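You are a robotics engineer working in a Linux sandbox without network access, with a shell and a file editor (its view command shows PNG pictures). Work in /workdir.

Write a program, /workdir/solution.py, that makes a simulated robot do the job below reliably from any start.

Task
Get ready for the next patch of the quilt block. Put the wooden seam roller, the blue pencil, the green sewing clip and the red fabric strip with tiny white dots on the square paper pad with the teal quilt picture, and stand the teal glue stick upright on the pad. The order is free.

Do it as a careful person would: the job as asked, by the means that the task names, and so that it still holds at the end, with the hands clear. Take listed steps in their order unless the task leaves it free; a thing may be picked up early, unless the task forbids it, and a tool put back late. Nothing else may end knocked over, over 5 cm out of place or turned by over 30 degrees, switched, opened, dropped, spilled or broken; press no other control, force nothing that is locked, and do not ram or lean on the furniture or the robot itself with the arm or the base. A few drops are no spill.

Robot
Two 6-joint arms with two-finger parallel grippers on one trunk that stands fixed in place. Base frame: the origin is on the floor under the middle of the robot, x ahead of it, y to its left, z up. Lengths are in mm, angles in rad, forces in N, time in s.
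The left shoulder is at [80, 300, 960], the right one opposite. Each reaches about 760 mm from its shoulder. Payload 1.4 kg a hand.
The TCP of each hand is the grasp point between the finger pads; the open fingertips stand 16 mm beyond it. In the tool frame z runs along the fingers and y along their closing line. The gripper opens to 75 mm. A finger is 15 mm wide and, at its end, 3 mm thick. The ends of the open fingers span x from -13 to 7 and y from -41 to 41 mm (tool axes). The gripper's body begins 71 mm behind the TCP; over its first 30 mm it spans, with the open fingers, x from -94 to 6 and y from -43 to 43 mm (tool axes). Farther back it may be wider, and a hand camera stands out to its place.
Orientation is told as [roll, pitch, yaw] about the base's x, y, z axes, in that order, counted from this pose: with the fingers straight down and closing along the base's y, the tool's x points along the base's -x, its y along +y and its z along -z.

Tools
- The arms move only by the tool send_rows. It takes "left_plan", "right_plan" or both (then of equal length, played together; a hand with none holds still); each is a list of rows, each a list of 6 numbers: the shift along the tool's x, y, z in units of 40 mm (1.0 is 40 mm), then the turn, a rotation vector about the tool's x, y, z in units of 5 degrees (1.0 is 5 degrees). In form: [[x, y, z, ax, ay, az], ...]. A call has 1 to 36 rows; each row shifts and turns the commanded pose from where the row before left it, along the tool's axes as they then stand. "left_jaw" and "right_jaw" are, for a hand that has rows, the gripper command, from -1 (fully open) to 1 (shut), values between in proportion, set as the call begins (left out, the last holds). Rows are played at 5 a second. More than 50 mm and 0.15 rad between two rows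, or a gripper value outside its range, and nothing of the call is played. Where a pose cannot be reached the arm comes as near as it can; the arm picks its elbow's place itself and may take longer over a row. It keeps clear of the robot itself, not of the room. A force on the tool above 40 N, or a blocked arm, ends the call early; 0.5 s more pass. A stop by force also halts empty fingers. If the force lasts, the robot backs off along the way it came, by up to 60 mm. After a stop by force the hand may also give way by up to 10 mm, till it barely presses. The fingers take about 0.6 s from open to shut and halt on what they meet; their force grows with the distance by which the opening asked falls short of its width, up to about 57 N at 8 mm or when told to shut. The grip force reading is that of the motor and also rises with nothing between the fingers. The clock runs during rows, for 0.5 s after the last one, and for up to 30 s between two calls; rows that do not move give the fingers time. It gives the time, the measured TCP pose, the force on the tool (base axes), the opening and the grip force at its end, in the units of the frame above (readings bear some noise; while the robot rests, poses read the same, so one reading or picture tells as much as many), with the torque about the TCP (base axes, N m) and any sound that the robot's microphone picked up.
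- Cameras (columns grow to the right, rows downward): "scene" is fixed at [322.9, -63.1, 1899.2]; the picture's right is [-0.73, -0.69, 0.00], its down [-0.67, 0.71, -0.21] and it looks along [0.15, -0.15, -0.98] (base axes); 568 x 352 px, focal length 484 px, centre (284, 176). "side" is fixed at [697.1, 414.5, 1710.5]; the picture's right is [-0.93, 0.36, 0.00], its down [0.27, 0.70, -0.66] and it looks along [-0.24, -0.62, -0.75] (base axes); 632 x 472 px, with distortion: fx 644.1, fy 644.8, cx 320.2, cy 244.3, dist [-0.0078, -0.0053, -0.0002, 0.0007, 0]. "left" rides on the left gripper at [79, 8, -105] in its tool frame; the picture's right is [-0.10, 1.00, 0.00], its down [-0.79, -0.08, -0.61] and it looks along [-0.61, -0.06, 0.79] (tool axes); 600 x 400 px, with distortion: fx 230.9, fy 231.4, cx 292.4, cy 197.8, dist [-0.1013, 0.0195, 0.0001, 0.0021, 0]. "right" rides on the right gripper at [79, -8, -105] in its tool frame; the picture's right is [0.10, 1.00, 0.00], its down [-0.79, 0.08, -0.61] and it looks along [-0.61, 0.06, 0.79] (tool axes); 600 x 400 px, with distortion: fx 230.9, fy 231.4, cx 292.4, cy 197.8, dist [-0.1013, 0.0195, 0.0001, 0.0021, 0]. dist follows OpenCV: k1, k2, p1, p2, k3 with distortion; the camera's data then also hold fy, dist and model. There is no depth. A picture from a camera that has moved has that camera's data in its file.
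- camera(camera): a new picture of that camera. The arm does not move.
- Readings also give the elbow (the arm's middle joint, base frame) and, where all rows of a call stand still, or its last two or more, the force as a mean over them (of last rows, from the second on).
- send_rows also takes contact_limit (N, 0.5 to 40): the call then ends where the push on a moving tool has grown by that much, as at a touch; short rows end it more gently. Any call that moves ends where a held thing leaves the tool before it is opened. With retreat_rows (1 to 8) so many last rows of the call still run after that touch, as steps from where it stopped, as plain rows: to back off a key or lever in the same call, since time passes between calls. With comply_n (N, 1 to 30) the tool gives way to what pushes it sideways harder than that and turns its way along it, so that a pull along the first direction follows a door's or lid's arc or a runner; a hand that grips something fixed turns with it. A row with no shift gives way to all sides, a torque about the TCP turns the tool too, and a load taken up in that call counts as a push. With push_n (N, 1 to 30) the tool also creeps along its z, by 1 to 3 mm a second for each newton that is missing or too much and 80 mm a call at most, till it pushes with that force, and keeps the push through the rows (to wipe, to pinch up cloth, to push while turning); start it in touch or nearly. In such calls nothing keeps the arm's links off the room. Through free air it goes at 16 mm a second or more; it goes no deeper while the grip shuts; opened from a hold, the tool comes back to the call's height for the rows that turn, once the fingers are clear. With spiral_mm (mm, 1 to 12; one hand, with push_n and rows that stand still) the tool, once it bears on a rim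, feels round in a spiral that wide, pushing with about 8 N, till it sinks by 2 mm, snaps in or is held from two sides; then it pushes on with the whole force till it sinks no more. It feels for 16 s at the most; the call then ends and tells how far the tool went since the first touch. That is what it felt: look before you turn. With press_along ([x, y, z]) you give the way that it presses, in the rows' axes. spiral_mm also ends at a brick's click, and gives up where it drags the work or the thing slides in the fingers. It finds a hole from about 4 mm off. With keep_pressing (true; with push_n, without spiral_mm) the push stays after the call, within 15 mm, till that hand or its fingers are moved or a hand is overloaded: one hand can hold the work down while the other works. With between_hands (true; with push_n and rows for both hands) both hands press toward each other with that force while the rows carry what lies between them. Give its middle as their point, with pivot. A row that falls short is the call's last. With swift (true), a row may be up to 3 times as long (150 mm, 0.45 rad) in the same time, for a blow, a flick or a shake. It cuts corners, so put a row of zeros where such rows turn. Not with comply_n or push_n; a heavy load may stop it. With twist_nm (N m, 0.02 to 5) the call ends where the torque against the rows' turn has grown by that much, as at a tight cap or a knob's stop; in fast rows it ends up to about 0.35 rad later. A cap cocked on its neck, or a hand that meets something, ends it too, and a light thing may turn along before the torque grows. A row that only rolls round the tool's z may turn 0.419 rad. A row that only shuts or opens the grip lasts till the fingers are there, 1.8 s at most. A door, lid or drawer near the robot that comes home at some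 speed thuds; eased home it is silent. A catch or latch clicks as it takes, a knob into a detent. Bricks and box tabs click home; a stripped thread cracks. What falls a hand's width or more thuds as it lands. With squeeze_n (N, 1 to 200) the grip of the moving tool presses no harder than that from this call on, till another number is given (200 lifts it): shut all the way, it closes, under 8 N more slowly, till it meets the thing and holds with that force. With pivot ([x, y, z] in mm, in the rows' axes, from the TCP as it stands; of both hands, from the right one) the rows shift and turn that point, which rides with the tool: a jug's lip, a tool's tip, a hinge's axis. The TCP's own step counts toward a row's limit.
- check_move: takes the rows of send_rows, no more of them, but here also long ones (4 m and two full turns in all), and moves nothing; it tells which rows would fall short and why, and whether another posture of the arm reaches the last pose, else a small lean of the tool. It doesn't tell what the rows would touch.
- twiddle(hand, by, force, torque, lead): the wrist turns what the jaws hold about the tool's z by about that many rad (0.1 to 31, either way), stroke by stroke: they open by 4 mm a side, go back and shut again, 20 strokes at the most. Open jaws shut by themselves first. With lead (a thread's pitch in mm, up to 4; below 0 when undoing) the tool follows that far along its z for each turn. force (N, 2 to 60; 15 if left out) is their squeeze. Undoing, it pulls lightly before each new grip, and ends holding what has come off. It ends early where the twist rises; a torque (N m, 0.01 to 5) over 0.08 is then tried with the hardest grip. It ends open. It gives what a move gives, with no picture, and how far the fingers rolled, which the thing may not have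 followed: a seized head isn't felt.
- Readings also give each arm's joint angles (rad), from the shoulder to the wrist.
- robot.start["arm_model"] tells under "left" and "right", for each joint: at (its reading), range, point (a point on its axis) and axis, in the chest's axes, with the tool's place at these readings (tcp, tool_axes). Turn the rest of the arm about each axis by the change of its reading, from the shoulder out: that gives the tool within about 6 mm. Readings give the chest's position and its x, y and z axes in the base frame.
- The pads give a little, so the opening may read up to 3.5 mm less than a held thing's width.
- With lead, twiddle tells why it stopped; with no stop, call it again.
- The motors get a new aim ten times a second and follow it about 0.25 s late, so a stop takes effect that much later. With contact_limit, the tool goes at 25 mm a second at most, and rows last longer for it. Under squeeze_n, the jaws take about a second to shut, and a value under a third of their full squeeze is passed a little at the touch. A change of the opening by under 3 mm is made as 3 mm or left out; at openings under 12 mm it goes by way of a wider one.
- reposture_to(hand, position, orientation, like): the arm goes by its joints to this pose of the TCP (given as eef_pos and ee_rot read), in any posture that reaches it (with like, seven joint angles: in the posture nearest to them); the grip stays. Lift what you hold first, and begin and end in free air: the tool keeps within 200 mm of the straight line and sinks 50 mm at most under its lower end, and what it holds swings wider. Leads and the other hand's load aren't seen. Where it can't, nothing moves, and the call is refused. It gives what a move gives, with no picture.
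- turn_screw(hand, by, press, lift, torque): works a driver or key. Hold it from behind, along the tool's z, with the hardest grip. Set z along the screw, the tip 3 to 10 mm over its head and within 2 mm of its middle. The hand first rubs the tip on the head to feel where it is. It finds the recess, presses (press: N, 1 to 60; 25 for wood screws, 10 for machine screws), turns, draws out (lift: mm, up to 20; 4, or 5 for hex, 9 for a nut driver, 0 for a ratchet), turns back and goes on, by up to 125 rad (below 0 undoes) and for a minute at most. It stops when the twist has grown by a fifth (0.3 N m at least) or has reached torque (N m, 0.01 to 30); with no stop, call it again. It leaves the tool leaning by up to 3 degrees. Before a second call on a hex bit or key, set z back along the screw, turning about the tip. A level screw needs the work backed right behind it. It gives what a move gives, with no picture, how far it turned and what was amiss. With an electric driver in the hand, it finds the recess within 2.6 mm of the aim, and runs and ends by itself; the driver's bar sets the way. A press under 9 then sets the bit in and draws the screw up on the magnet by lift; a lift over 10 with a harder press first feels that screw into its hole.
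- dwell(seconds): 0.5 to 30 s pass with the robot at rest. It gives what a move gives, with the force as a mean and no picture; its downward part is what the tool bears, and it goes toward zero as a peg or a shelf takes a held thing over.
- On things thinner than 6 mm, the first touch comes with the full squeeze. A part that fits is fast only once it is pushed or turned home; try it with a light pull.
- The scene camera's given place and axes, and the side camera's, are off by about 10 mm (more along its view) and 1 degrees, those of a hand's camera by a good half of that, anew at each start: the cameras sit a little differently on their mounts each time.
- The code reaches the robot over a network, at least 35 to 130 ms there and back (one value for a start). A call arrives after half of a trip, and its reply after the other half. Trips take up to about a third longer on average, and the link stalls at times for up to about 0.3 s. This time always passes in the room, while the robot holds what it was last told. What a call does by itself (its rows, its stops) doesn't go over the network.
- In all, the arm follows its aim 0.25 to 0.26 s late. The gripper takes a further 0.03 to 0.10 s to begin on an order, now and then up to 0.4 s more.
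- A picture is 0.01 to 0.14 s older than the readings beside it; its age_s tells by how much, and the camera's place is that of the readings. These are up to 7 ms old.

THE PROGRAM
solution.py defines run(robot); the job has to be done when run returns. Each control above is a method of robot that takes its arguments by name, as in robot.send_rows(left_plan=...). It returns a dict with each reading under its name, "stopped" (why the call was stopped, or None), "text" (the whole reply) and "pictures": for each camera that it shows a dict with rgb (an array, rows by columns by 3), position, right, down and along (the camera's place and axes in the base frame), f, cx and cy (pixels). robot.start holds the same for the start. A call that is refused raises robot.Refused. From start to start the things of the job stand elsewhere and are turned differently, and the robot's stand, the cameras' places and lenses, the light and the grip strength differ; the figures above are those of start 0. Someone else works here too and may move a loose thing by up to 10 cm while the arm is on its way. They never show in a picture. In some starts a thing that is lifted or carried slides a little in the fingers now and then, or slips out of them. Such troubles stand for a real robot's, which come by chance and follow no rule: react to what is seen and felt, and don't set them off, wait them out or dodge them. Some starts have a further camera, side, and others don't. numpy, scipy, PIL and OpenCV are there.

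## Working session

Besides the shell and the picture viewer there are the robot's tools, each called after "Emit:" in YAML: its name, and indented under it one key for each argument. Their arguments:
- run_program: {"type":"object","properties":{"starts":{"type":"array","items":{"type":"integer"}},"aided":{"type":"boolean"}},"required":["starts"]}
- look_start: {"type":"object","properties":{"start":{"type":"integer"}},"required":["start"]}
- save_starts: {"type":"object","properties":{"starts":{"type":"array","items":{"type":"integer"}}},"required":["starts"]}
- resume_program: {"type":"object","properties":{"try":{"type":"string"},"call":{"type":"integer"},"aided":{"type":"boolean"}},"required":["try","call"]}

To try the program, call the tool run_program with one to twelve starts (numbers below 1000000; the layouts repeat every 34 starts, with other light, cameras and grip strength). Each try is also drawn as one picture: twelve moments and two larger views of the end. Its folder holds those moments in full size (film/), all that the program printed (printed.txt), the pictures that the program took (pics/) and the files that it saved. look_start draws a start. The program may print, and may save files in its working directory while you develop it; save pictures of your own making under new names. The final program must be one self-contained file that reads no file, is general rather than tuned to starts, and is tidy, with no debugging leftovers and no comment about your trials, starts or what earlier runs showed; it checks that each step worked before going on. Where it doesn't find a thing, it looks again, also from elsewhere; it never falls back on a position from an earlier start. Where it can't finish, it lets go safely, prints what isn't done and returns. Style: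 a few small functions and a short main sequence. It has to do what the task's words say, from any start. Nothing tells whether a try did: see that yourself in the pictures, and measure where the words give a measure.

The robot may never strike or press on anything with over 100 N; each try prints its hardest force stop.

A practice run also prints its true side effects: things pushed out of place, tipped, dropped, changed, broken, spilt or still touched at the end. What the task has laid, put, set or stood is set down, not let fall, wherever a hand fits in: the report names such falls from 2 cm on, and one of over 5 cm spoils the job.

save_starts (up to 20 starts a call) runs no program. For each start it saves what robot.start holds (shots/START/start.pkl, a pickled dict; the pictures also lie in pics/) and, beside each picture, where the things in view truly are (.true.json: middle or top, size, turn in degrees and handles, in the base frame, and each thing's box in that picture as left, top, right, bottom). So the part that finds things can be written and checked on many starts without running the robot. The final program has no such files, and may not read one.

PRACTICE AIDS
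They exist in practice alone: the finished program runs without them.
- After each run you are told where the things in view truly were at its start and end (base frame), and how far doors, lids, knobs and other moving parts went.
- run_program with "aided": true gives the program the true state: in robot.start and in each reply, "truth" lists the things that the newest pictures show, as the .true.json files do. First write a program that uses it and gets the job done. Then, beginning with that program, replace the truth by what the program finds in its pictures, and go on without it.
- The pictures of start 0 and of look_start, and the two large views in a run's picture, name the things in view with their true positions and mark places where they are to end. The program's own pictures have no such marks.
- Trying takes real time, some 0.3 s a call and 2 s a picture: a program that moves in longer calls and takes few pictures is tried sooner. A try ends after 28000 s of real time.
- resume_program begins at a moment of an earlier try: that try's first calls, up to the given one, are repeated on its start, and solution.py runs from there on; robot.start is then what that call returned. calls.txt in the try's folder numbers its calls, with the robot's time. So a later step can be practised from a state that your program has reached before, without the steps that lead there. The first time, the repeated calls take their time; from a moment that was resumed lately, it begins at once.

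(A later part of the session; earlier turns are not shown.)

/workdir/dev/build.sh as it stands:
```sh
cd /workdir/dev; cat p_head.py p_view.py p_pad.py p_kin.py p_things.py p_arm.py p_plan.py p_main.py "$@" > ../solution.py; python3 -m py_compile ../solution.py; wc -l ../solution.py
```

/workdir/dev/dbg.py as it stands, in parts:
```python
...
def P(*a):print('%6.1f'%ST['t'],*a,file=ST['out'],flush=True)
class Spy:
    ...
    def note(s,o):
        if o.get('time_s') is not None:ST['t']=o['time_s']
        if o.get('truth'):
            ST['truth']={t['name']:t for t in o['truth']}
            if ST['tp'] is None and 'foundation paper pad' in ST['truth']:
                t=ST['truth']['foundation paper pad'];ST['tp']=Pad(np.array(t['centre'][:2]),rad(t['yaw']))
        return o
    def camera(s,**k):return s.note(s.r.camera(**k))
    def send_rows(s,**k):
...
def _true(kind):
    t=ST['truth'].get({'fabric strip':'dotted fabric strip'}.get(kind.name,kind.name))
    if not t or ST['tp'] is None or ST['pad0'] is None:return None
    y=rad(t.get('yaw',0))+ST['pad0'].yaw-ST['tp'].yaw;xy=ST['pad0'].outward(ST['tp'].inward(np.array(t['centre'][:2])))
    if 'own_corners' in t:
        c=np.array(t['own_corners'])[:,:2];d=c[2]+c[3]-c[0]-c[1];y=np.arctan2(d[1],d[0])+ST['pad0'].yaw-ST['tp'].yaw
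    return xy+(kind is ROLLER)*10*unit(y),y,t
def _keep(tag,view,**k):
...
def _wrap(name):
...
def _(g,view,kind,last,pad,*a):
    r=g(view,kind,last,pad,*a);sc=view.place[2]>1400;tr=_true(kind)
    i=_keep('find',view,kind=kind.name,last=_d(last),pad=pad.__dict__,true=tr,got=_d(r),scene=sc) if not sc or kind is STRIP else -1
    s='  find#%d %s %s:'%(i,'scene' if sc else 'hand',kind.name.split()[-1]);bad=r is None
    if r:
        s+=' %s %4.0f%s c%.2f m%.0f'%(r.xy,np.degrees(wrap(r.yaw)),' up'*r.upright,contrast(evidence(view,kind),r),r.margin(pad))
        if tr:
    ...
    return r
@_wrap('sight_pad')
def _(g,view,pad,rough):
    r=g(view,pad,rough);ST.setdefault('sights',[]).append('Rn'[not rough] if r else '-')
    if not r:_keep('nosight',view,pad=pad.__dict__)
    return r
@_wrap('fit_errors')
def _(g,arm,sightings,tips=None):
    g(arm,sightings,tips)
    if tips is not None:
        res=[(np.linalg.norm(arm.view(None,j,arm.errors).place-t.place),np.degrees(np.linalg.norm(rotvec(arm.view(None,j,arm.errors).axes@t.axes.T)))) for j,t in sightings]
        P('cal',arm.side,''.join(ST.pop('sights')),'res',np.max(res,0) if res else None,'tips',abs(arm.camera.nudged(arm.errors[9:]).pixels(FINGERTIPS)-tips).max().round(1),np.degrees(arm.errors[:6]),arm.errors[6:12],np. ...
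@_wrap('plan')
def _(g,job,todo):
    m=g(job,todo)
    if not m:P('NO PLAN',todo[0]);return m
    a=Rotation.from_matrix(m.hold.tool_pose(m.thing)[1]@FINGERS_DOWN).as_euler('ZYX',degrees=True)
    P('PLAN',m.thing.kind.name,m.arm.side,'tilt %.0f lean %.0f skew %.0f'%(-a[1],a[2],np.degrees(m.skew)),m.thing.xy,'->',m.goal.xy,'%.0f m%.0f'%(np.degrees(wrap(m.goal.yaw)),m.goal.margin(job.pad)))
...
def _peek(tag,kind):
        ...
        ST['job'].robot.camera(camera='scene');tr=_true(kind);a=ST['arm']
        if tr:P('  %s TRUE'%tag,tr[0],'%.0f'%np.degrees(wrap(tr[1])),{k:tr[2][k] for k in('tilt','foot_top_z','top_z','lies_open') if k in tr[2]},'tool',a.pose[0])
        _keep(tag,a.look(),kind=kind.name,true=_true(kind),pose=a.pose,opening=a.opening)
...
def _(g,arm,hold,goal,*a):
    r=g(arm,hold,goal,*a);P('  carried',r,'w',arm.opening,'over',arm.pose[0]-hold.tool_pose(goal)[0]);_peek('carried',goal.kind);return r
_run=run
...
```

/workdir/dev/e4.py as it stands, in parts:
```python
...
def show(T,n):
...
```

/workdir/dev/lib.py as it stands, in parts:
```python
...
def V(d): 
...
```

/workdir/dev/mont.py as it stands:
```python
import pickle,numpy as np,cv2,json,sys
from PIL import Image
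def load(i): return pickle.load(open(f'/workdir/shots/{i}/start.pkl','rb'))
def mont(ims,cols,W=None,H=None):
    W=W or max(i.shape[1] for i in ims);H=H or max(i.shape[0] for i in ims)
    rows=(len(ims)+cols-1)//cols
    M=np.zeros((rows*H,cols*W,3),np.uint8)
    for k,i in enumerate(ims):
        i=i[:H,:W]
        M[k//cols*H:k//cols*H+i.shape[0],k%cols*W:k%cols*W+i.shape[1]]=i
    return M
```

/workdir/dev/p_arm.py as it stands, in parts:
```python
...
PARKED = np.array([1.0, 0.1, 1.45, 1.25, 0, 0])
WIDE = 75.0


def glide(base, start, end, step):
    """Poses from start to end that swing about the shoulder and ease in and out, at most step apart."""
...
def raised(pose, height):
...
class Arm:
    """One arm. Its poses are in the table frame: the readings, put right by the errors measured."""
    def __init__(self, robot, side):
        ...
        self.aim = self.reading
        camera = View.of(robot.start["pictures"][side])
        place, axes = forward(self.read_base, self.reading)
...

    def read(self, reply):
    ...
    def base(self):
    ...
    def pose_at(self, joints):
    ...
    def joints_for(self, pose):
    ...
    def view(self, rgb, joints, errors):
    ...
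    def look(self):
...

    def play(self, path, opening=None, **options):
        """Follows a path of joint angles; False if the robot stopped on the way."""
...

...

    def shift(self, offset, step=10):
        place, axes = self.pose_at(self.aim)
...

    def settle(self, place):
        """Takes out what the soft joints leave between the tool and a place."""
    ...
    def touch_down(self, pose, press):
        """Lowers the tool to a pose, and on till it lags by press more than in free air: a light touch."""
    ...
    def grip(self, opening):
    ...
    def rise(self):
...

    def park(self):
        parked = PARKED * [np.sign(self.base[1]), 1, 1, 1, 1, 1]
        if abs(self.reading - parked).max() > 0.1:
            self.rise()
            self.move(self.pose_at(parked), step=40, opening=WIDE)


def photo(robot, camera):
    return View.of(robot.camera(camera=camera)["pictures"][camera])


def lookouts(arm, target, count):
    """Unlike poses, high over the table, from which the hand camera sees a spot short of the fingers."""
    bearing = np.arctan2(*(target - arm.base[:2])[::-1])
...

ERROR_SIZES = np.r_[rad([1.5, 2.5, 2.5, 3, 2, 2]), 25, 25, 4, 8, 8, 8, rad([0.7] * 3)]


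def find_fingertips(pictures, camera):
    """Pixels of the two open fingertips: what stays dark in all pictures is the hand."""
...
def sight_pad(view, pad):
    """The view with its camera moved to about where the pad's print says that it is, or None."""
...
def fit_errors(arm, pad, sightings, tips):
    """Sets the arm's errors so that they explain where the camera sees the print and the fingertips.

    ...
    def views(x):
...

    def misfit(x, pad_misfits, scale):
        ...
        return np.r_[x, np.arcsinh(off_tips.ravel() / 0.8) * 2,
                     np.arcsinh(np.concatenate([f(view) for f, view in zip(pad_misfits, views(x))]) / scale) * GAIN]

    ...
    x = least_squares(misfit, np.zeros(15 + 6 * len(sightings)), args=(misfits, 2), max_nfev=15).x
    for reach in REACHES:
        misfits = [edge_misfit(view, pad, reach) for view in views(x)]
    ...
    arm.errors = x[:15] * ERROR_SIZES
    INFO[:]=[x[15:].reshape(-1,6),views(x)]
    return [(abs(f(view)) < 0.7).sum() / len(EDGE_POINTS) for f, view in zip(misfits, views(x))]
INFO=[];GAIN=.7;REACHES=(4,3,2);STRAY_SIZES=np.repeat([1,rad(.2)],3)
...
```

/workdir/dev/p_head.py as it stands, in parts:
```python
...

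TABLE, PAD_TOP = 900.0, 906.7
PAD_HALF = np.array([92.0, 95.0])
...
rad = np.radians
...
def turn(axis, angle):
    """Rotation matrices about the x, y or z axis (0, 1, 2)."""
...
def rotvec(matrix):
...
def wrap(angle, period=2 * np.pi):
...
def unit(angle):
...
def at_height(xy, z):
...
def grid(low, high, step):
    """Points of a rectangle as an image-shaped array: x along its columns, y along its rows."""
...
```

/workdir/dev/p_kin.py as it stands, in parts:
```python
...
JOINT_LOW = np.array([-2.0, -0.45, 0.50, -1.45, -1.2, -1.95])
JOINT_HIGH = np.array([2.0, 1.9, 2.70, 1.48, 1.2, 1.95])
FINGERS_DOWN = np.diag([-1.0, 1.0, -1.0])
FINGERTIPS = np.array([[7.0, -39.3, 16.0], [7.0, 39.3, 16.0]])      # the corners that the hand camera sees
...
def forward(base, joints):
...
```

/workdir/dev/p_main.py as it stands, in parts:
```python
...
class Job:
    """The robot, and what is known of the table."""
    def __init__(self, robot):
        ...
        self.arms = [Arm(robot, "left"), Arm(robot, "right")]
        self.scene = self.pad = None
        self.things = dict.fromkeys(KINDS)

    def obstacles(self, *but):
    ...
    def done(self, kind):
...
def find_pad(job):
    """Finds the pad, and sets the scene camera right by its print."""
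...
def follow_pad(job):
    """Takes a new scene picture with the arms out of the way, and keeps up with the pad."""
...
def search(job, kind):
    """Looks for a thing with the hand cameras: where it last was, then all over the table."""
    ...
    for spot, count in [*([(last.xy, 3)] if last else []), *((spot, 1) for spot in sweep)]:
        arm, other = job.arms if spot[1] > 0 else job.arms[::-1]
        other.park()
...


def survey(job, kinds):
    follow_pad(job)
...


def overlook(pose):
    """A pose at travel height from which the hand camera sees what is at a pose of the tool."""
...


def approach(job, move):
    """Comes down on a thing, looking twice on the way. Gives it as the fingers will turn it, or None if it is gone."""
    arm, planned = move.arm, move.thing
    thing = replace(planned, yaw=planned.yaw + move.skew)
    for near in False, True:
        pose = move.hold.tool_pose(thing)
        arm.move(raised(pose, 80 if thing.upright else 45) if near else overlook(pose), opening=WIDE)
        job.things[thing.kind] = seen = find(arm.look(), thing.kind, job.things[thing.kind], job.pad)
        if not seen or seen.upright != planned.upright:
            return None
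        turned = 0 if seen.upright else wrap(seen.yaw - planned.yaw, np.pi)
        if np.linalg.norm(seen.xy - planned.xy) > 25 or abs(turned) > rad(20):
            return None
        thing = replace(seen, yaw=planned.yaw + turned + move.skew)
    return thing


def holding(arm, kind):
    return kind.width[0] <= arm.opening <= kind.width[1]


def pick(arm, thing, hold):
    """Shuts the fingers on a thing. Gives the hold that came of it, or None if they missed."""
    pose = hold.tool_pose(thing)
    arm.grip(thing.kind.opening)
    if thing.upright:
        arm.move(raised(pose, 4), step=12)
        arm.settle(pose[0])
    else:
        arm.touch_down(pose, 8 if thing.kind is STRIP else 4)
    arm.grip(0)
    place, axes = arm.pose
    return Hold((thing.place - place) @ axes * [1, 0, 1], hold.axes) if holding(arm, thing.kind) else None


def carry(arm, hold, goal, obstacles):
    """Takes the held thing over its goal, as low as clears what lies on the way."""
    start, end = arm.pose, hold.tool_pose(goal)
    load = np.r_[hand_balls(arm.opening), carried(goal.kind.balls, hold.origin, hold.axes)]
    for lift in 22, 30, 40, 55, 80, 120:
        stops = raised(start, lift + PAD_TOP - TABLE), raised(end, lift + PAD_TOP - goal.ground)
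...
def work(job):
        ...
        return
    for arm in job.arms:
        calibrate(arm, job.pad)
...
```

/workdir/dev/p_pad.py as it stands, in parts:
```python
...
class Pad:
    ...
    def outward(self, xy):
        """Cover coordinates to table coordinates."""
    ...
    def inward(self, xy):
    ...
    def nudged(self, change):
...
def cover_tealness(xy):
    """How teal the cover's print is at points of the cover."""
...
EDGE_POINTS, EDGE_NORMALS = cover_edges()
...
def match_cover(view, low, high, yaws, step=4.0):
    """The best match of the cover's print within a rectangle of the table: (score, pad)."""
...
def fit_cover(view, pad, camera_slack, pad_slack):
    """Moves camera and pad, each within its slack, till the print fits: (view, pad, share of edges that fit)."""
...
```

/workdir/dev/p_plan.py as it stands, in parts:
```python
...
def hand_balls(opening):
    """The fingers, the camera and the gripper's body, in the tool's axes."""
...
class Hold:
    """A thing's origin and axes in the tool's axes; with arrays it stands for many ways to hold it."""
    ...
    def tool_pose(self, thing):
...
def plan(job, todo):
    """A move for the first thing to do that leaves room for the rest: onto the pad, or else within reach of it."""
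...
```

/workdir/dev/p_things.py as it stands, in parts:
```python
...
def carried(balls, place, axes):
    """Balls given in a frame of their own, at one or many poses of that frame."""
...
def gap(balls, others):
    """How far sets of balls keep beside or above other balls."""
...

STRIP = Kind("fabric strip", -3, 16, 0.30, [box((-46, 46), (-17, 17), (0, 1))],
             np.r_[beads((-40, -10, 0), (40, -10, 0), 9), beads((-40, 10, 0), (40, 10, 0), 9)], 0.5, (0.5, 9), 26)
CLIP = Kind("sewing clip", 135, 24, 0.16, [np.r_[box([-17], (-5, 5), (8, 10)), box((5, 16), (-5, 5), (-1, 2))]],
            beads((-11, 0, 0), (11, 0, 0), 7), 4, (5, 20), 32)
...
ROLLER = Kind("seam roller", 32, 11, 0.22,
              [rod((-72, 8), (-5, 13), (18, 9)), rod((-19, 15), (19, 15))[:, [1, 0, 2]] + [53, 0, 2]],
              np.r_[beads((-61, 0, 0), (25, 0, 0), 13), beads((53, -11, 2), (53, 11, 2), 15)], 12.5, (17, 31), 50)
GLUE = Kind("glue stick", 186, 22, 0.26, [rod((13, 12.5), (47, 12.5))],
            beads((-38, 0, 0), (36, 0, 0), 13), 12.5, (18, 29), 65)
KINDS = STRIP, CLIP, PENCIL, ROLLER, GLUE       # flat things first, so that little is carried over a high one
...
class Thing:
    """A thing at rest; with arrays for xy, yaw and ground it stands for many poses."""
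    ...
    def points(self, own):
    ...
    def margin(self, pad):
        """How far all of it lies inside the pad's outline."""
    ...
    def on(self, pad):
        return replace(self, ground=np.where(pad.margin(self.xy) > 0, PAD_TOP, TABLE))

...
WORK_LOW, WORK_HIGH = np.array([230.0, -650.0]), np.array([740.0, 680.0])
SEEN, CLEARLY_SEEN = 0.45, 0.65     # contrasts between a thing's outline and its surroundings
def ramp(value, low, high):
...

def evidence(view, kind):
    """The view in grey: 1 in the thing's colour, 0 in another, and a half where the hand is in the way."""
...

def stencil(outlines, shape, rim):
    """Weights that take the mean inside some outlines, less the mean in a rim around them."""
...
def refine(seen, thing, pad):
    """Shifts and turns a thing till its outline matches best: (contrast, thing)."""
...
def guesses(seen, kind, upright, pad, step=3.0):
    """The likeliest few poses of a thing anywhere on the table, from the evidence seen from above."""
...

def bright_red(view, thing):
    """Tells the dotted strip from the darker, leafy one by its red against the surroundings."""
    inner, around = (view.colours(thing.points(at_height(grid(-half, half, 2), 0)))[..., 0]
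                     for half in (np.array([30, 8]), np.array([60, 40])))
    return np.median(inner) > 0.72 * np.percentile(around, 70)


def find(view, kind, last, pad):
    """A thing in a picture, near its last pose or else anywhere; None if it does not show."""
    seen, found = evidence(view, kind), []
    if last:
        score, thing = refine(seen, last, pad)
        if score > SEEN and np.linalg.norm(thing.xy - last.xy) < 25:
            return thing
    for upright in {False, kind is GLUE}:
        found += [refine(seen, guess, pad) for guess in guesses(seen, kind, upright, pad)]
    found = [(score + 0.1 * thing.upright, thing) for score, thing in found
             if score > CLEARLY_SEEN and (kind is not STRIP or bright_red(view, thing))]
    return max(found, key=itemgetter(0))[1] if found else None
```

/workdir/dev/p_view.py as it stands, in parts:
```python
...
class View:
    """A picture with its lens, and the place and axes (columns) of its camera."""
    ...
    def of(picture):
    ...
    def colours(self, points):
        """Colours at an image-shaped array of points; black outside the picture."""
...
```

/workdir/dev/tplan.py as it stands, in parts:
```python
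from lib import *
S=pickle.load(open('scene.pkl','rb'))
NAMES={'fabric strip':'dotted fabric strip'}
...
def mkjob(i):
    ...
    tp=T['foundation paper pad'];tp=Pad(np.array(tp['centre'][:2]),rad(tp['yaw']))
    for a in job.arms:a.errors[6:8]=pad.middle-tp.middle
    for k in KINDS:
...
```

```bash
cd /workdir/dev; python3 - <<'EOF'
def sub(f,a,b,new):
    s=open(f).read();i=s.index(a);j=s.index(b,i) if b else len(s);open(f,'w').write(s[:i]+new+s[j:])
def rep(f,a,b):
    s=open(f).read();assert a in s,a;open(f,'w').write(s.replace(a,b))
# ---- arm
sub('p_arm.py','    def play(','    def shift(','''    def rows_for(self, path):
        """The rows for a path of joint angles, with long steps halved."""
        joints = np.array([self.aim, *path])
        while True:
            places, axes = forward(self.read_base, joints)
            shifts = np.einsum("ni,nij->nj", np.diff(places, axis=0), axes[:-1])
            turns = rotvec(np.swapaxes(axes[:-1], 1, 2) @ axes[1:])
            long = np.flatnonzero((np.linalg.norm(shifts, axis=1) > 48) | (np.linalg.norm(turns, axis=1) > 0.14))
            if not len(long):
                return np.c_[shifts / 40, np.degrees(turns) / 5]
            joints = np.insert(joints, long + 1, (joints[long] + joints[long + 1]) / 2, 0)

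    def play(self, path, opening=None):
        """Follows a path of joint angles; False if the robot stopped on the way."""
        rows = self.rows_for(path)
        jaw = {} if opening is None else {self.side + "_jaw": 1 - 2 * opening / WIDE}
        for part in np.array_split(rows, (len(rows) + 35) // 36):
            try:
                reply = self.robot.send_rows(**{self.side + "_plan": part.tolist()}, **jaw)
                self.read(reply)
            except self.robot.Refused:
                reply = None
            if not reply or reply["stopped"] or "out of reach" in reply["text"]:
                self.aim = self.reading
                return False
        self.aim = path[-1]
        return True

    def nearest_joints(self, places, axes):
        """Joint angles for poses. Where the arm would run out of reach, the fingers point farther outward."""
        offsets = places - self.base
        bearing = turn(2, np.arctan2(offsets[:, 1], offsets[:, 0]))[:, None]
        swings = bearing @ turn(1, -rad(np.arange(50))) @ np.swapaxes(bearing, -1, -2)
        joints = self.joints_for((places[:, None], swings @ axes[:, None]))
        beyond = np.maximum(JOINT_LOW[2] - joints[..., 2], joints[..., 3] - JOINT_HIGH[3]).clip(0)
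        joints = joints[np.arange(len(joints)), beyond.argmin(1)]
        excess = joints[:, 2] - np.clip(joints[:, 2], JOINT_LOW[2], JOINT_HIGH[2])
        return np.clip(joints + excess[:, None] * [0, 0.5, -1, 0.5, 0, 0], JOINT_LOW, JOINT_HIGH)

    def move(self, pose, step=30, opening=None):
        """Goes to a pose, or as near to it as the joints allow."""
        path = self.nearest_joints(*glide(self.base, self.pose_at(self.aim), pose, step))
        return self.play([*path, path[-1]], opening)

''')
sub('p_arm.py','    def park(','def photo(','''    def park(self):
        """Swings the open hand aside, out of the scene camera's way."""
        parked = PARKED * [np.sign(self.base[1]), 1, 1, 1, 1, 1]
        for _ in range(3):
            if abs(self.reading - parked).max() < 0.08:
                break
            self.rise()
            self.move(self.pose_at(parked), step=40, opening=WIDE)
            if abs(self.reading - parked).max() >= 0.08:
                self.aim = self.reading


''')
rep('p_arm.py','''ERROR_SIZES = np.r_[rad([1.5, 2.5, 2.5, 3, 2, 2]), 25, 25, 4, 8, 8, 8, rad([0.7] * 3)]
''','''ERROR_SIZES = np.r_[rad([1.5, 2.5, 2.5, 3, 2, 2]), 25, 25, 4, 8, 8, 8, rad([0.7] * 3)]
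STRAY_SIZES = np.repeat([1.0, rad(0.2)], 3)
''')
rep('p_arm.py','/ scale) * GAIN]','/ scale) * 0.7]')
rep('p_arm.py','for reach in REACHES:','for reach in 4, 3, 2:')
sub('p_arm.py','    INFO[:]=[x[15',None,'''    return np.median([(abs(f(view)) < 0.7).sum() for f, view in zip(misfits, views(x))]) / len(EDGE_POINTS)


def calibrate(arm, pad):
    """Looks at the bare pad from several postures to learn the arm's errors; False if they do not fit."""
    sightings = []
    for pose in lookouts(arm, pad.middle, 10):
        if len(sightings) < 6 and arm.move(pose, step=40, opening=WIDE):
            seen = sight_pad(arm.look(), pad)
            sightings += [(arm.reading, seen)] if seen else []
    if len(sightings) < 3:
        return False
    return fit_errors(arm, pad, sightings, find_fingertips([seen.rgb for _, seen in sightings], arm.camera)) > 0.45


''')
# ---- things
sub('p_things.py','def evidence(','def stencil(','''def print_mask(view, pad):
    """Where in a picture the pad's teal print is, with a little to spare."""
    spots = grid(-PAD_HALF - 4, PAD_HALF + 4, 1.0)
    teal = cv2.dilate(cover_tealness(spots), np.ones((7, 7), np.uint8)) > 0
    pixels = np.round(view.pixels(at_height(pad.outward(spots[teal]), PAD_TOP))).astype(int)
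    mask = np.zeros(view.rgb.shape[:2], np.uint8)
    column, row = pixels[((pixels >= 0) & (pixels < mask.shape[::-1])).all(1)].T
    mask[row, column] = 1
    return cv2.dilate(mask, np.ones((3, 3), np.uint8)) > 0


def evidence(view, kind, pad):
    """The view in grey: 1 in the thing's colour, 0 in another, a half where hand or print leave it open."""
    rgb = view.rgb.reshape(-1, 3)[::7]
    plain = rgb[rgb.min(1) > 0.65 * rgb.max(1)]
    white = np.median(plain[plain.sum(1) >= np.percentile(plain.sum(1), 60)], 0)
    r, g, b = cv2.split(cv2.GaussianBlur(view.rgb, (0, 0), 0.6) / white)
    value, chroma = np.maximum(np.maximum(r, g), b), (r - (g + b) / 2) + 0.866j * (g - b)
    saturation = abs(chroma) / (value + 0.1)
    off_hue = abs(wrap(np.degrees(np.angle(chroma)) - kind.hue, 360)) / kind.hue_span
    grey = ramp(off_hue, 1.2, 0.7) * ramp(saturation / kind.saturation, 0.4, 1)
    if kind is GLUE:
        grey *= 1 - 0.5 * print_mask(view, pad)
    return replace(view, rgb=np.where((value < 0.33) & (saturation < 0.12), 0.5, grey).astype(np.float32))


''')
sub('p_things.py','def bright_red(',None,'''def bright_red(view, thing):
    """Tells the dotted strip from the darker, leafy one by its red against the plain table around it."""
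    inner, around = (view.colours(thing.points(at_height(grid(-half, half, 1.5), 0))).reshape(-1, 3)
                     for half in (np.array([40, 14]), np.array([60, 40])))
    red = inner[inner[:, 0] > 1.4 * inner[:, 1], 0]
    plain = around[(around.min(1) > 0.65 * around.max(1)) & (around.max(1) > 70), 0]
    return min(len(red), len(plain)) > 50 and np.median(red) > 0.73 * np.median(plain)


def find(view, kind, last, pad):
    """A thing in a picture, near its last pose or else anywhere; None if it does not show."""
    seen, found = evidence(view, kind, pad), []
    if last:
        score, thing = refine(seen, last, pad)
        if score > SEEN and np.linalg.norm(thing.xy - last.xy) < 25:
            return thing
    for upright in {False, kind is GLUE}:
        found += [refine(seen, guess, pad) for guess in guesses(seen, kind, upright, pad)]
    found = [(score + 0.1 * thing.upright, thing) for score, thing in found
             if (score > SEEN and bright_red(view, thing) if kind is STRIP else score > CLEARLY_SEEN)]
    return max(found, key=itemgetter(0))[1] if found else None


''')
rep('p_things.py','''        return replace(self, ground=np.where(pad.margin(self.xy) > 0, PAD_TOP, TABLE))''','''        return replace(self, ground=np.where(pad.margin(self.xy) > 0, PAD_TOP, MAT_TOP if self.upright else TABLE))''')
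rep('p_head.py','TABLE, PAD_TOP = 900.0, 906.7','TABLE, MAT_TOP, PAD_TOP = 900.0, 902.0, 906.7')
# ---- main
sub('p_main.py','def survey(','def overlook(','''def measure_arms(job):
    """Calibrates each arm, again if the fit is poor or the pad has moved meanwhile; drops one that never fits."""
    for arm in list(job.arms):
        for _ in range(3):
            pad = job.pad
            fits = calibrate(arm, pad)
            follow_pad(job)
            if fits and np.linalg.norm(job.pad.middle - pad.middle) < 3:
                job.ready.append(arm)
                break


def survey(job, doubtful):
    """Looks where the things are. Those in doubt that the scene camera does not show are searched for."""
    follow_pad(job)
    for kind in KINDS:
        seen = find(job.scene, kind, job.things[kind], job.pad)
        if seen or kind in doubtful:
            job.things[kind] = seen or search(job, kind)
    job.park()


''')
rep('p_main.py','for arm in list(job.arms):','for arm in job.arms:')
rep('p_main.py','''        self.scene = self.pad = None
''','''        self.ready = []                         # the arms whose errors are known
        self.scene = self.pad = None
''')
rep('p_plan.py','job.arms','job.ready')
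sub('p_main.py','def approach(',None,'''def approach(job, move):
    """Comes down on a thing, looking twice on the way. Gives it as the fingers will turn it, or None if it is gone."""
    arm, planned = move.arm, move.thing
    thing = replace(planned, yaw=planned.yaw + move.skew)
    for near in False, True:
        pose = move.hold.tool_pose(thing)
        arrived = arm.move(raised(pose, 80 if thing.upright else 45) if near else overlook(pose), opening=WIDE)
        seen = arrived and find(arm.look(), thing.kind, job.things[thing.kind], job.pad)
        if not seen:
            return None
        job.things[thing.kind] = seen
        turned = 0 if seen.upright else wrap(seen.yaw - planned.yaw, 2 * np.pi if seen.kind is GLUE else np.pi)
        if seen.upright != planned.upright or np.linalg.norm(seen.xy - planned.xy) > 25 or abs(turned) > rad(20):
            return None
        xy = (seen.xy + thing.xy) / 2 if near and seen.upright else seen.xy     # a flat view tells distance poorly
        thing = replace(seen, xy=xy, yaw=planned.yaw + turned + move.skew)
    return thing


def holding(arm, kind):
    return kind.width[0] <= arm.opening <= kind.width[1]


def pick(arm, thing, hold):
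    """Shuts the fingers on a thing. Gives the hold that came of it, or None if they missed."""
    pose = hold.tool_pose(thing)
    arm.grip(thing.kind.opening)
    if thing.upright:
        arm.move(raised(pose, 4), step=12)
        arm.settle(pose[0])
    else:
        arm.touch_down(pose, 20 if thing.kind is STRIP else 4)      # cloth is pinched up under pressure
    arm.grip(0)
    place, axes = arm.pose
    return Hold((thing.place - place) @ axes * [1, 0, 1], hold.axes) if holding(arm, thing.kind) else None


def carry(arm, hold, goal, obstacles):
    """Takes the held thing over its goal, as low as clears what lies on the way."""
    start, end = arm.pose, hold.tool_pose(goal)
    load = np.r_[hand_balls(arm.opening), carried(goal.kind.balls, hold.origin, hold.axes)]
    for lift in 22, 30, 40, 55, 80, 120:
        stops = raised(start, lift + PAD_TOP - TABLE), raised(end, lift + PAD_TOP - goal.ground)
        balls = carried(load, *glide(arm.base, *stops, 20))
        if min(gap(balls, obstacles).min(), (balls[..., 2] - balls[..., 3]).min() - PAD_TOP) > 15:
            break
    return all(arm.move(stop, step) and holding(arm, goal.kind) for stop, step in zip(stops, (8, 18)))


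def deliver(job, arm, thing, hold, goal):
    """Sets the held thing down at its goal, or back if the way is blocked. Gives where it should now be."""
    for target in goal, thing:
        if carry(arm, hold, target, job.obstacles(thing)) or arm.opening < EMPTY:
            break
    place, axes = arm.pose
    below = replace(target, xy=(place + axes @ hold.origin)[:2]).on(job.pad)
    target = target if np.linalg.norm(below.xy - target.xy) < 25 else below
    if arm.opening >= EMPTY:
        arm.touch_down(hold.tool_pose(target), 4)
    return target


def transfer(job, move):
    """Does one move and looks at what came of it; False if the thing is out of sight."""
    arm, kind = move.arm, move.thing.kind
    thing = approach(job, move)
    if not thing:
        return False
    hold = pick(arm, thing, move.hold)
    expected = deliver(job, arm, thing, hold, move.goal) if hold else thing
    arm.grip(kind.opening)
    pose = arm.pose
    arm.move(raised(pose, 55), step=10)
    arm.move(overlook(pose), opening=WIDE)
    seen = find(arm.look(), kind, expected, job.pad)
    job.things[kind] = seen or expected
    return bool(seen)


def work(job):
    """Moves one thing after the other, till a look at all of them finds nothing left to try."""
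    tries, doubtful = dict.fromkeys(KINDS, 7), KINDS
    while True:
        survey(job, doubtful)
        todo = [job.things[kind] for kind in KINDS if job.things[kind] and tries[kind] and not job.done(kind)]
        if todo:
            tries[todo[0].kind] -= 1
            move = plan(job, todo)
            doubtful = () if move and transfer(job, move) else (todo[0].kind,)
        elif doubtful == KINDS:
            return
        else:
            doubtful = KINDS


def run(robot):
    job = Job(robot)
    if find_pad(job):
        measure_arms(job)
    if job.ready:
        work(job)
    job.park()
    left = [kind.name for kind in KINDS if not job.done(kind)]
    print("Not on the pad: " + ", ".join(left) if left else "All five things are on the pad.")
''')
rep('p_arm.py','WIDE = 75.0\n','WIDE, EMPTY = 75.0, 0.5                         # openings: the widest, and the most that empty shut fingers read\n')
# ---- dbg
sub('dbg.py',"@_wrap('sight_pad')","@_wrap('plan')",'''@_wrap('sight_pad')
def _(g,view,pad):
    r=g(view,pad);ST.setdefault('sights',[]).append('s' if r else '-')
    if not r:_keep('nosight',view,pad=pad.__dict__)
    return r
@_wrap('fit_errors')
def _(g,arm,pad,sightings,tips):
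    r=g(arm,pad,sightings,tips)
    P('cal',arm.side,''.join(ST.pop('sights')),'share %.2f'%r,'tips',abs(arm.camera.nudged(arm.errors[9:]).pixels(FINGERTIPS)-tips).max().round(1),np.degrees(arm.errors[:6]),arm.errors[6:12],np.degrees(arm.errors[12:]));return r
_pk=Arm.park
def _p(s):
    n=abs(s.reading-PARKED*[np.sign(s.base[1]),1,1,1,1,1]).max();_pk(s)
    e=s.reading-PARKED*[np.sign(s.base[1]),1,1,1,1,1]
    if n>.08 and abs(e).max()>.05:P('  PARK off',np.degrees(e))
Arm.park=_p
''')
rep('dbg.py','evidence(view,kind)','evidence(view,kind,pad)')
rep('dbg.py',"{k:tr[2][k] for k in('tilt','foot_top_z','top_z','lies_open') if k in tr[2]},'tool',a.pose[0])","{k:tr[2][k] for k in('tilt','foot_top_z','top_z','lies_open') if k in tr[2]},'INHAND',(np.r_[tr[0],tr[2]['centre'][2]]-a.pose[0]-a.pose[1]@ST['hold'].origin)@turn(2,Rotation.from_matrix(a.pose[1]@FINGERS_DOWN).as_euler('ZYX')[0]))")
rep('dbg.py',"    r=g(arm,hold,goal,*a);P(","    ST['hold']=hold;r=g(arm,hold,goal,*a);P(")
rep('tplan.py','    for a in job.arms:','    job.ready=job.arms\n    for a in job.arms:')
EOF
cat > t15.py <<'EOF'
from lib import *
S=pickle.load(open('scene.pkl','rb'));out=[]
for i in range(20):
    v,pad0,T=S[i];st=load(i);view=replace(View.of(st['pictures']['scene']),rgb=V(v).rgb)
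    _, pad = match_cover(view, WORK_LOW, WORK_HIGH, rad(np.arange(0, 360, 6)))
    sc,pad,share=fit_cover(view, pad, (12, rad(1)), (100, 1))
    tp=T['foundation paper pad'];tp=Pad(np.array(tp['centre'][:2]),rad(tp['yaw']));e=[]
    for k in KINDS:
        t=T[{'fabric strip':'dotted fabric strip'}.get(k.name,k.name)];xy=pad.outward(tp.inward(np.array(t['centre'][:2])));y=rad(t.get('yaw',-6))+pad.yaw-tp.yaw
        g=find(sc,k,None,pad);e.append(np.linalg.norm(g.xy-xy-(k is ROLLER)*10*unit(y)) if g else -1)
    print(i,'%.2f'%share,(pad.middle-Pad(**pad0).middle).round(1),'%.1f'%np.degrees(wrap(pad.yaw-tp.yaw,np.pi/2)),np.round(e))
EOF
export OMP_NUM_THREADS=1 OPENBLAS_NUM_THREADS=1; python3 t15.py; sh build.sh dbg.py
```

```text
0 0.96 [4.6 2.6] 0.9 [ 1. -1.  5.  1.  2.]
1 0.76 [  7.9 -32.8] -0.1 [2. 4. 2. 7. 3.]
2 0.86 [1.7 2.9] 0.9 [1. 2. 4. 3. 2.]
3 0.86 [-1.8 -1.3] -0.1 [ 3.  1.  3. -1.  2.]
4 0.86 [2.1 1.1] 0.4 [ 4.  2.  4. -1.  3.]
5 0.86 [ 4.8 -3.9] 0.2 [2. 3. 4. 1. 2.]
6 0.96 [-2.1  8.3] -0.1 [1. 1. 2. 1. 1.]
7 0.87 [-5.3 -5.5] 0.1 [2. 1. 3. 3. 2.]
8 0.92 [-3.3  2.3] -0.0 [1. 2. 7. 1. 3.]
9 0.88 [-10.3  -8.5] 0.4 [1. 3. 4. 1. 2.]
10 0.72 [-45.9  51.6] -0.4 [ 4. -1.  1.  5.  5.]
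11 0.99 [2.5 1.7] -0.3 [1. 3. 6. 1. 2.]
12 0.86 [7.7 5.9] -0.7 [ 2.  1. -1.  2.  2.]
13 0.87 [-1.3 -9.7] 0.5 [1. 2. 6. 2. 3.]
14 0.86 [-3.4  2.6] 0.3 [2. 3. 0. 1. 3.]
15 0.86 [-1.4 -1.7] 0.0 [2. 1. 7. 1. 1.]
16 0.86 [0.7 0.8] -0.5 [2. 1. 6. 2. 2.]
17 0.86 [-6.7  4.2] 0.9 [2. 2. 3. 2. 2.]
18 0.81 [ 1.9 24.4] -0.2 [3. 3. 3. 3. 4.]
19 0.74 [-4.8  1.8] 1.3 [ 2.  1. -1.  1.  1.]
1166 ../solution.py
```

```bash
cd /workdir/dev; cat > t16.py <<'EOF'
from lib import *
S=pickle.load(open('scene.pkl','rb'));out=[]
for sl in(1,.5):
  E=[];F=[]
  for i in range(20):
    v,pad0,T=S[i];st=load(i);view=replace(View.of(st['pictures']['scene']),rgb=V(v).rgb)
    _, pad = match_cover(view, WORK_LOW, WORK_HIGH, rad(np.arange(0, 360, 6)));p0=pad
    sc,pad,share=fit_cover(view, pad, (12*sl, rad(1)*sl), (100, 1))
    tp=T['foundation paper pad'];tp=Pad(np.array(tp['centre'][:2]),rad(tp['yaw']));e=[]
    for k in (STRIP,CLIP,GLUE):
        t=T[{'fabric strip':'dotted fabric strip'}.get(k.name,k.name)];xy=pad.outward(tp.inward(np.array(t['centre'][:2])));y=rad(t.get('yaw',-6))+pad.yaw-tp.yaw
        s,g=refine(evidence(sc,k,pad),Thing(k,xy,y,k is GLUE).on(pad),pad)
        if s>.6:e.append(np.linalg.norm(g.xy-xy))
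    E+=e;F.append(np.linalg.norm(pad.middle-tp.middle))
    if sl==1:print(i,'%.2f'%share,p0.middle-tp.middle,(pad.middle-tp.middle).round(),(sc.place-view.place).round(),np.degrees(rotvec(sc.axes@view.axes.T)).round(1))
  print(sl,np.percentile(E,[50,90,100]),np.percentile(F,[50,90,100]))
EOF
export OMP_NUM_THREADS=1 OPENBLAS_NUM_THREADS=1; python3 t16.py
```

```text
0 0.96 [18. -6.] [-1. -5.] [ 0. -0. 26.] [0.1 1.3 0. ]
1 0.76 [-12.  -4.] [-14. -50.] [ 0.  1. 20.] [-2.6  0.2 -0. ]
2 0.86 [-5. -7.] [-8.  3.] [ 0. -0. -7.] [ 0.6  0.1 -0. ]
3 0.86 [-6. 12.] [ 11. -10.] [ -0.   0. -10.] [-0.9 -1.2  0. ]
4 0.86 [25. -2.] [ 10. -12.] [  0.   0. -12.] [-0.2  0.8 -0. ]
5 0.86 [-7. -3.] [14.  1.] [-0. -0.  8.] [ 0.1 -0.9  0. ]
6 0.96 [ -2. -16.] [7. 1.] [-0. -0. 29.] [ 0.2 -0.5  0. ]
7 0.87 [10. 13.] [ 6. 12.] [ 0.  0. 18.] [-0.4  0.2 -0. ]
8 0.92 [ -6. -11.] [-37. -19.] [ 0.  0. -2.] [-0.5  1.7  0. ]
9 0.88 [-36.  20.] [-41.  -3.] [ 0.  0. -1.] [-1.   0.3  0. ]
10 0.72 [ 7. -2.] [-16.  73.] [ 0. -1.  2.] [ 3.3  1.1 -0.1]
11 0.99 [-23. -15.] [-4. -8.] [-0. -0. 29.] [ 0.6 -0.5 -0. ]
12 0.86 [-26.   9.] [-3. -5.] [-0.  0.  6.] [-0.5 -1.   0. ]
13 0.87 [-25.   3.] [-27. -14.] [0. 0. 1.] [-0.8  0.2 -0. ]
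14 0.86 [ -9. -27.] [-13.   0.] [  0.  -0. -23.] [ 1.9  0.1 -0. ]
15 0.86 [4. 7.] [14. -3.] [-0.  0.  0.] [-0.6 -0.6  0. ]
16 0.86 [ 4. 10.] [-6.  6.] [0. 0. 1.] [-0.3  0.5  0. ]
17 0.86 [17. -9.] [ 5. 16.] [ 0. -0.  9.] [ 1.   0.6 -0. ]
18 0.81 [4. 6.] [27. 57.] [-0. -1. -5.] [ 2.9 -1.5 -0. ]
19 0.74 [12.  9.] [24. -7.] [-0.  0.  3.] [-0.9 -0.5  0. ]
1 [2.2  3.71 8.34] [14.51 53.18 74.33]
0.5 [2.   2.83 4.42] [17.51 29.45 41.27]
```

```bash
cd /workdir/dev; sed -i 's/for sl in(1,.5):/for sl in(.3,.15,0):/; s/(12\*sl, rad(1)\*sl)/(15, rad(1)*sl)/' t16.py; export OMP_NUM_THREADS=1 OPENBLAS_NUM_THREADS=1; python3 t16.py
```

```text
0.3 [1.41 2.83 4.12] [16.41 21.48 39.22]
0.15 [1.41 2.44 4.12] [14.69 24.48 39.01]
0 [1.41 2.83 4.47] [15.03 25.49 39.22]
```

```bash
cd /workdir/dev; sed -i 's/fit_cover(view, pad, (12, rad(1)), (100, 1))/fit_cover(view, pad, (15, rad(0.3)), (100, 1))/' p_main.py; sh build.sh dbg.py
```

```text
1166 ../solution.py
```

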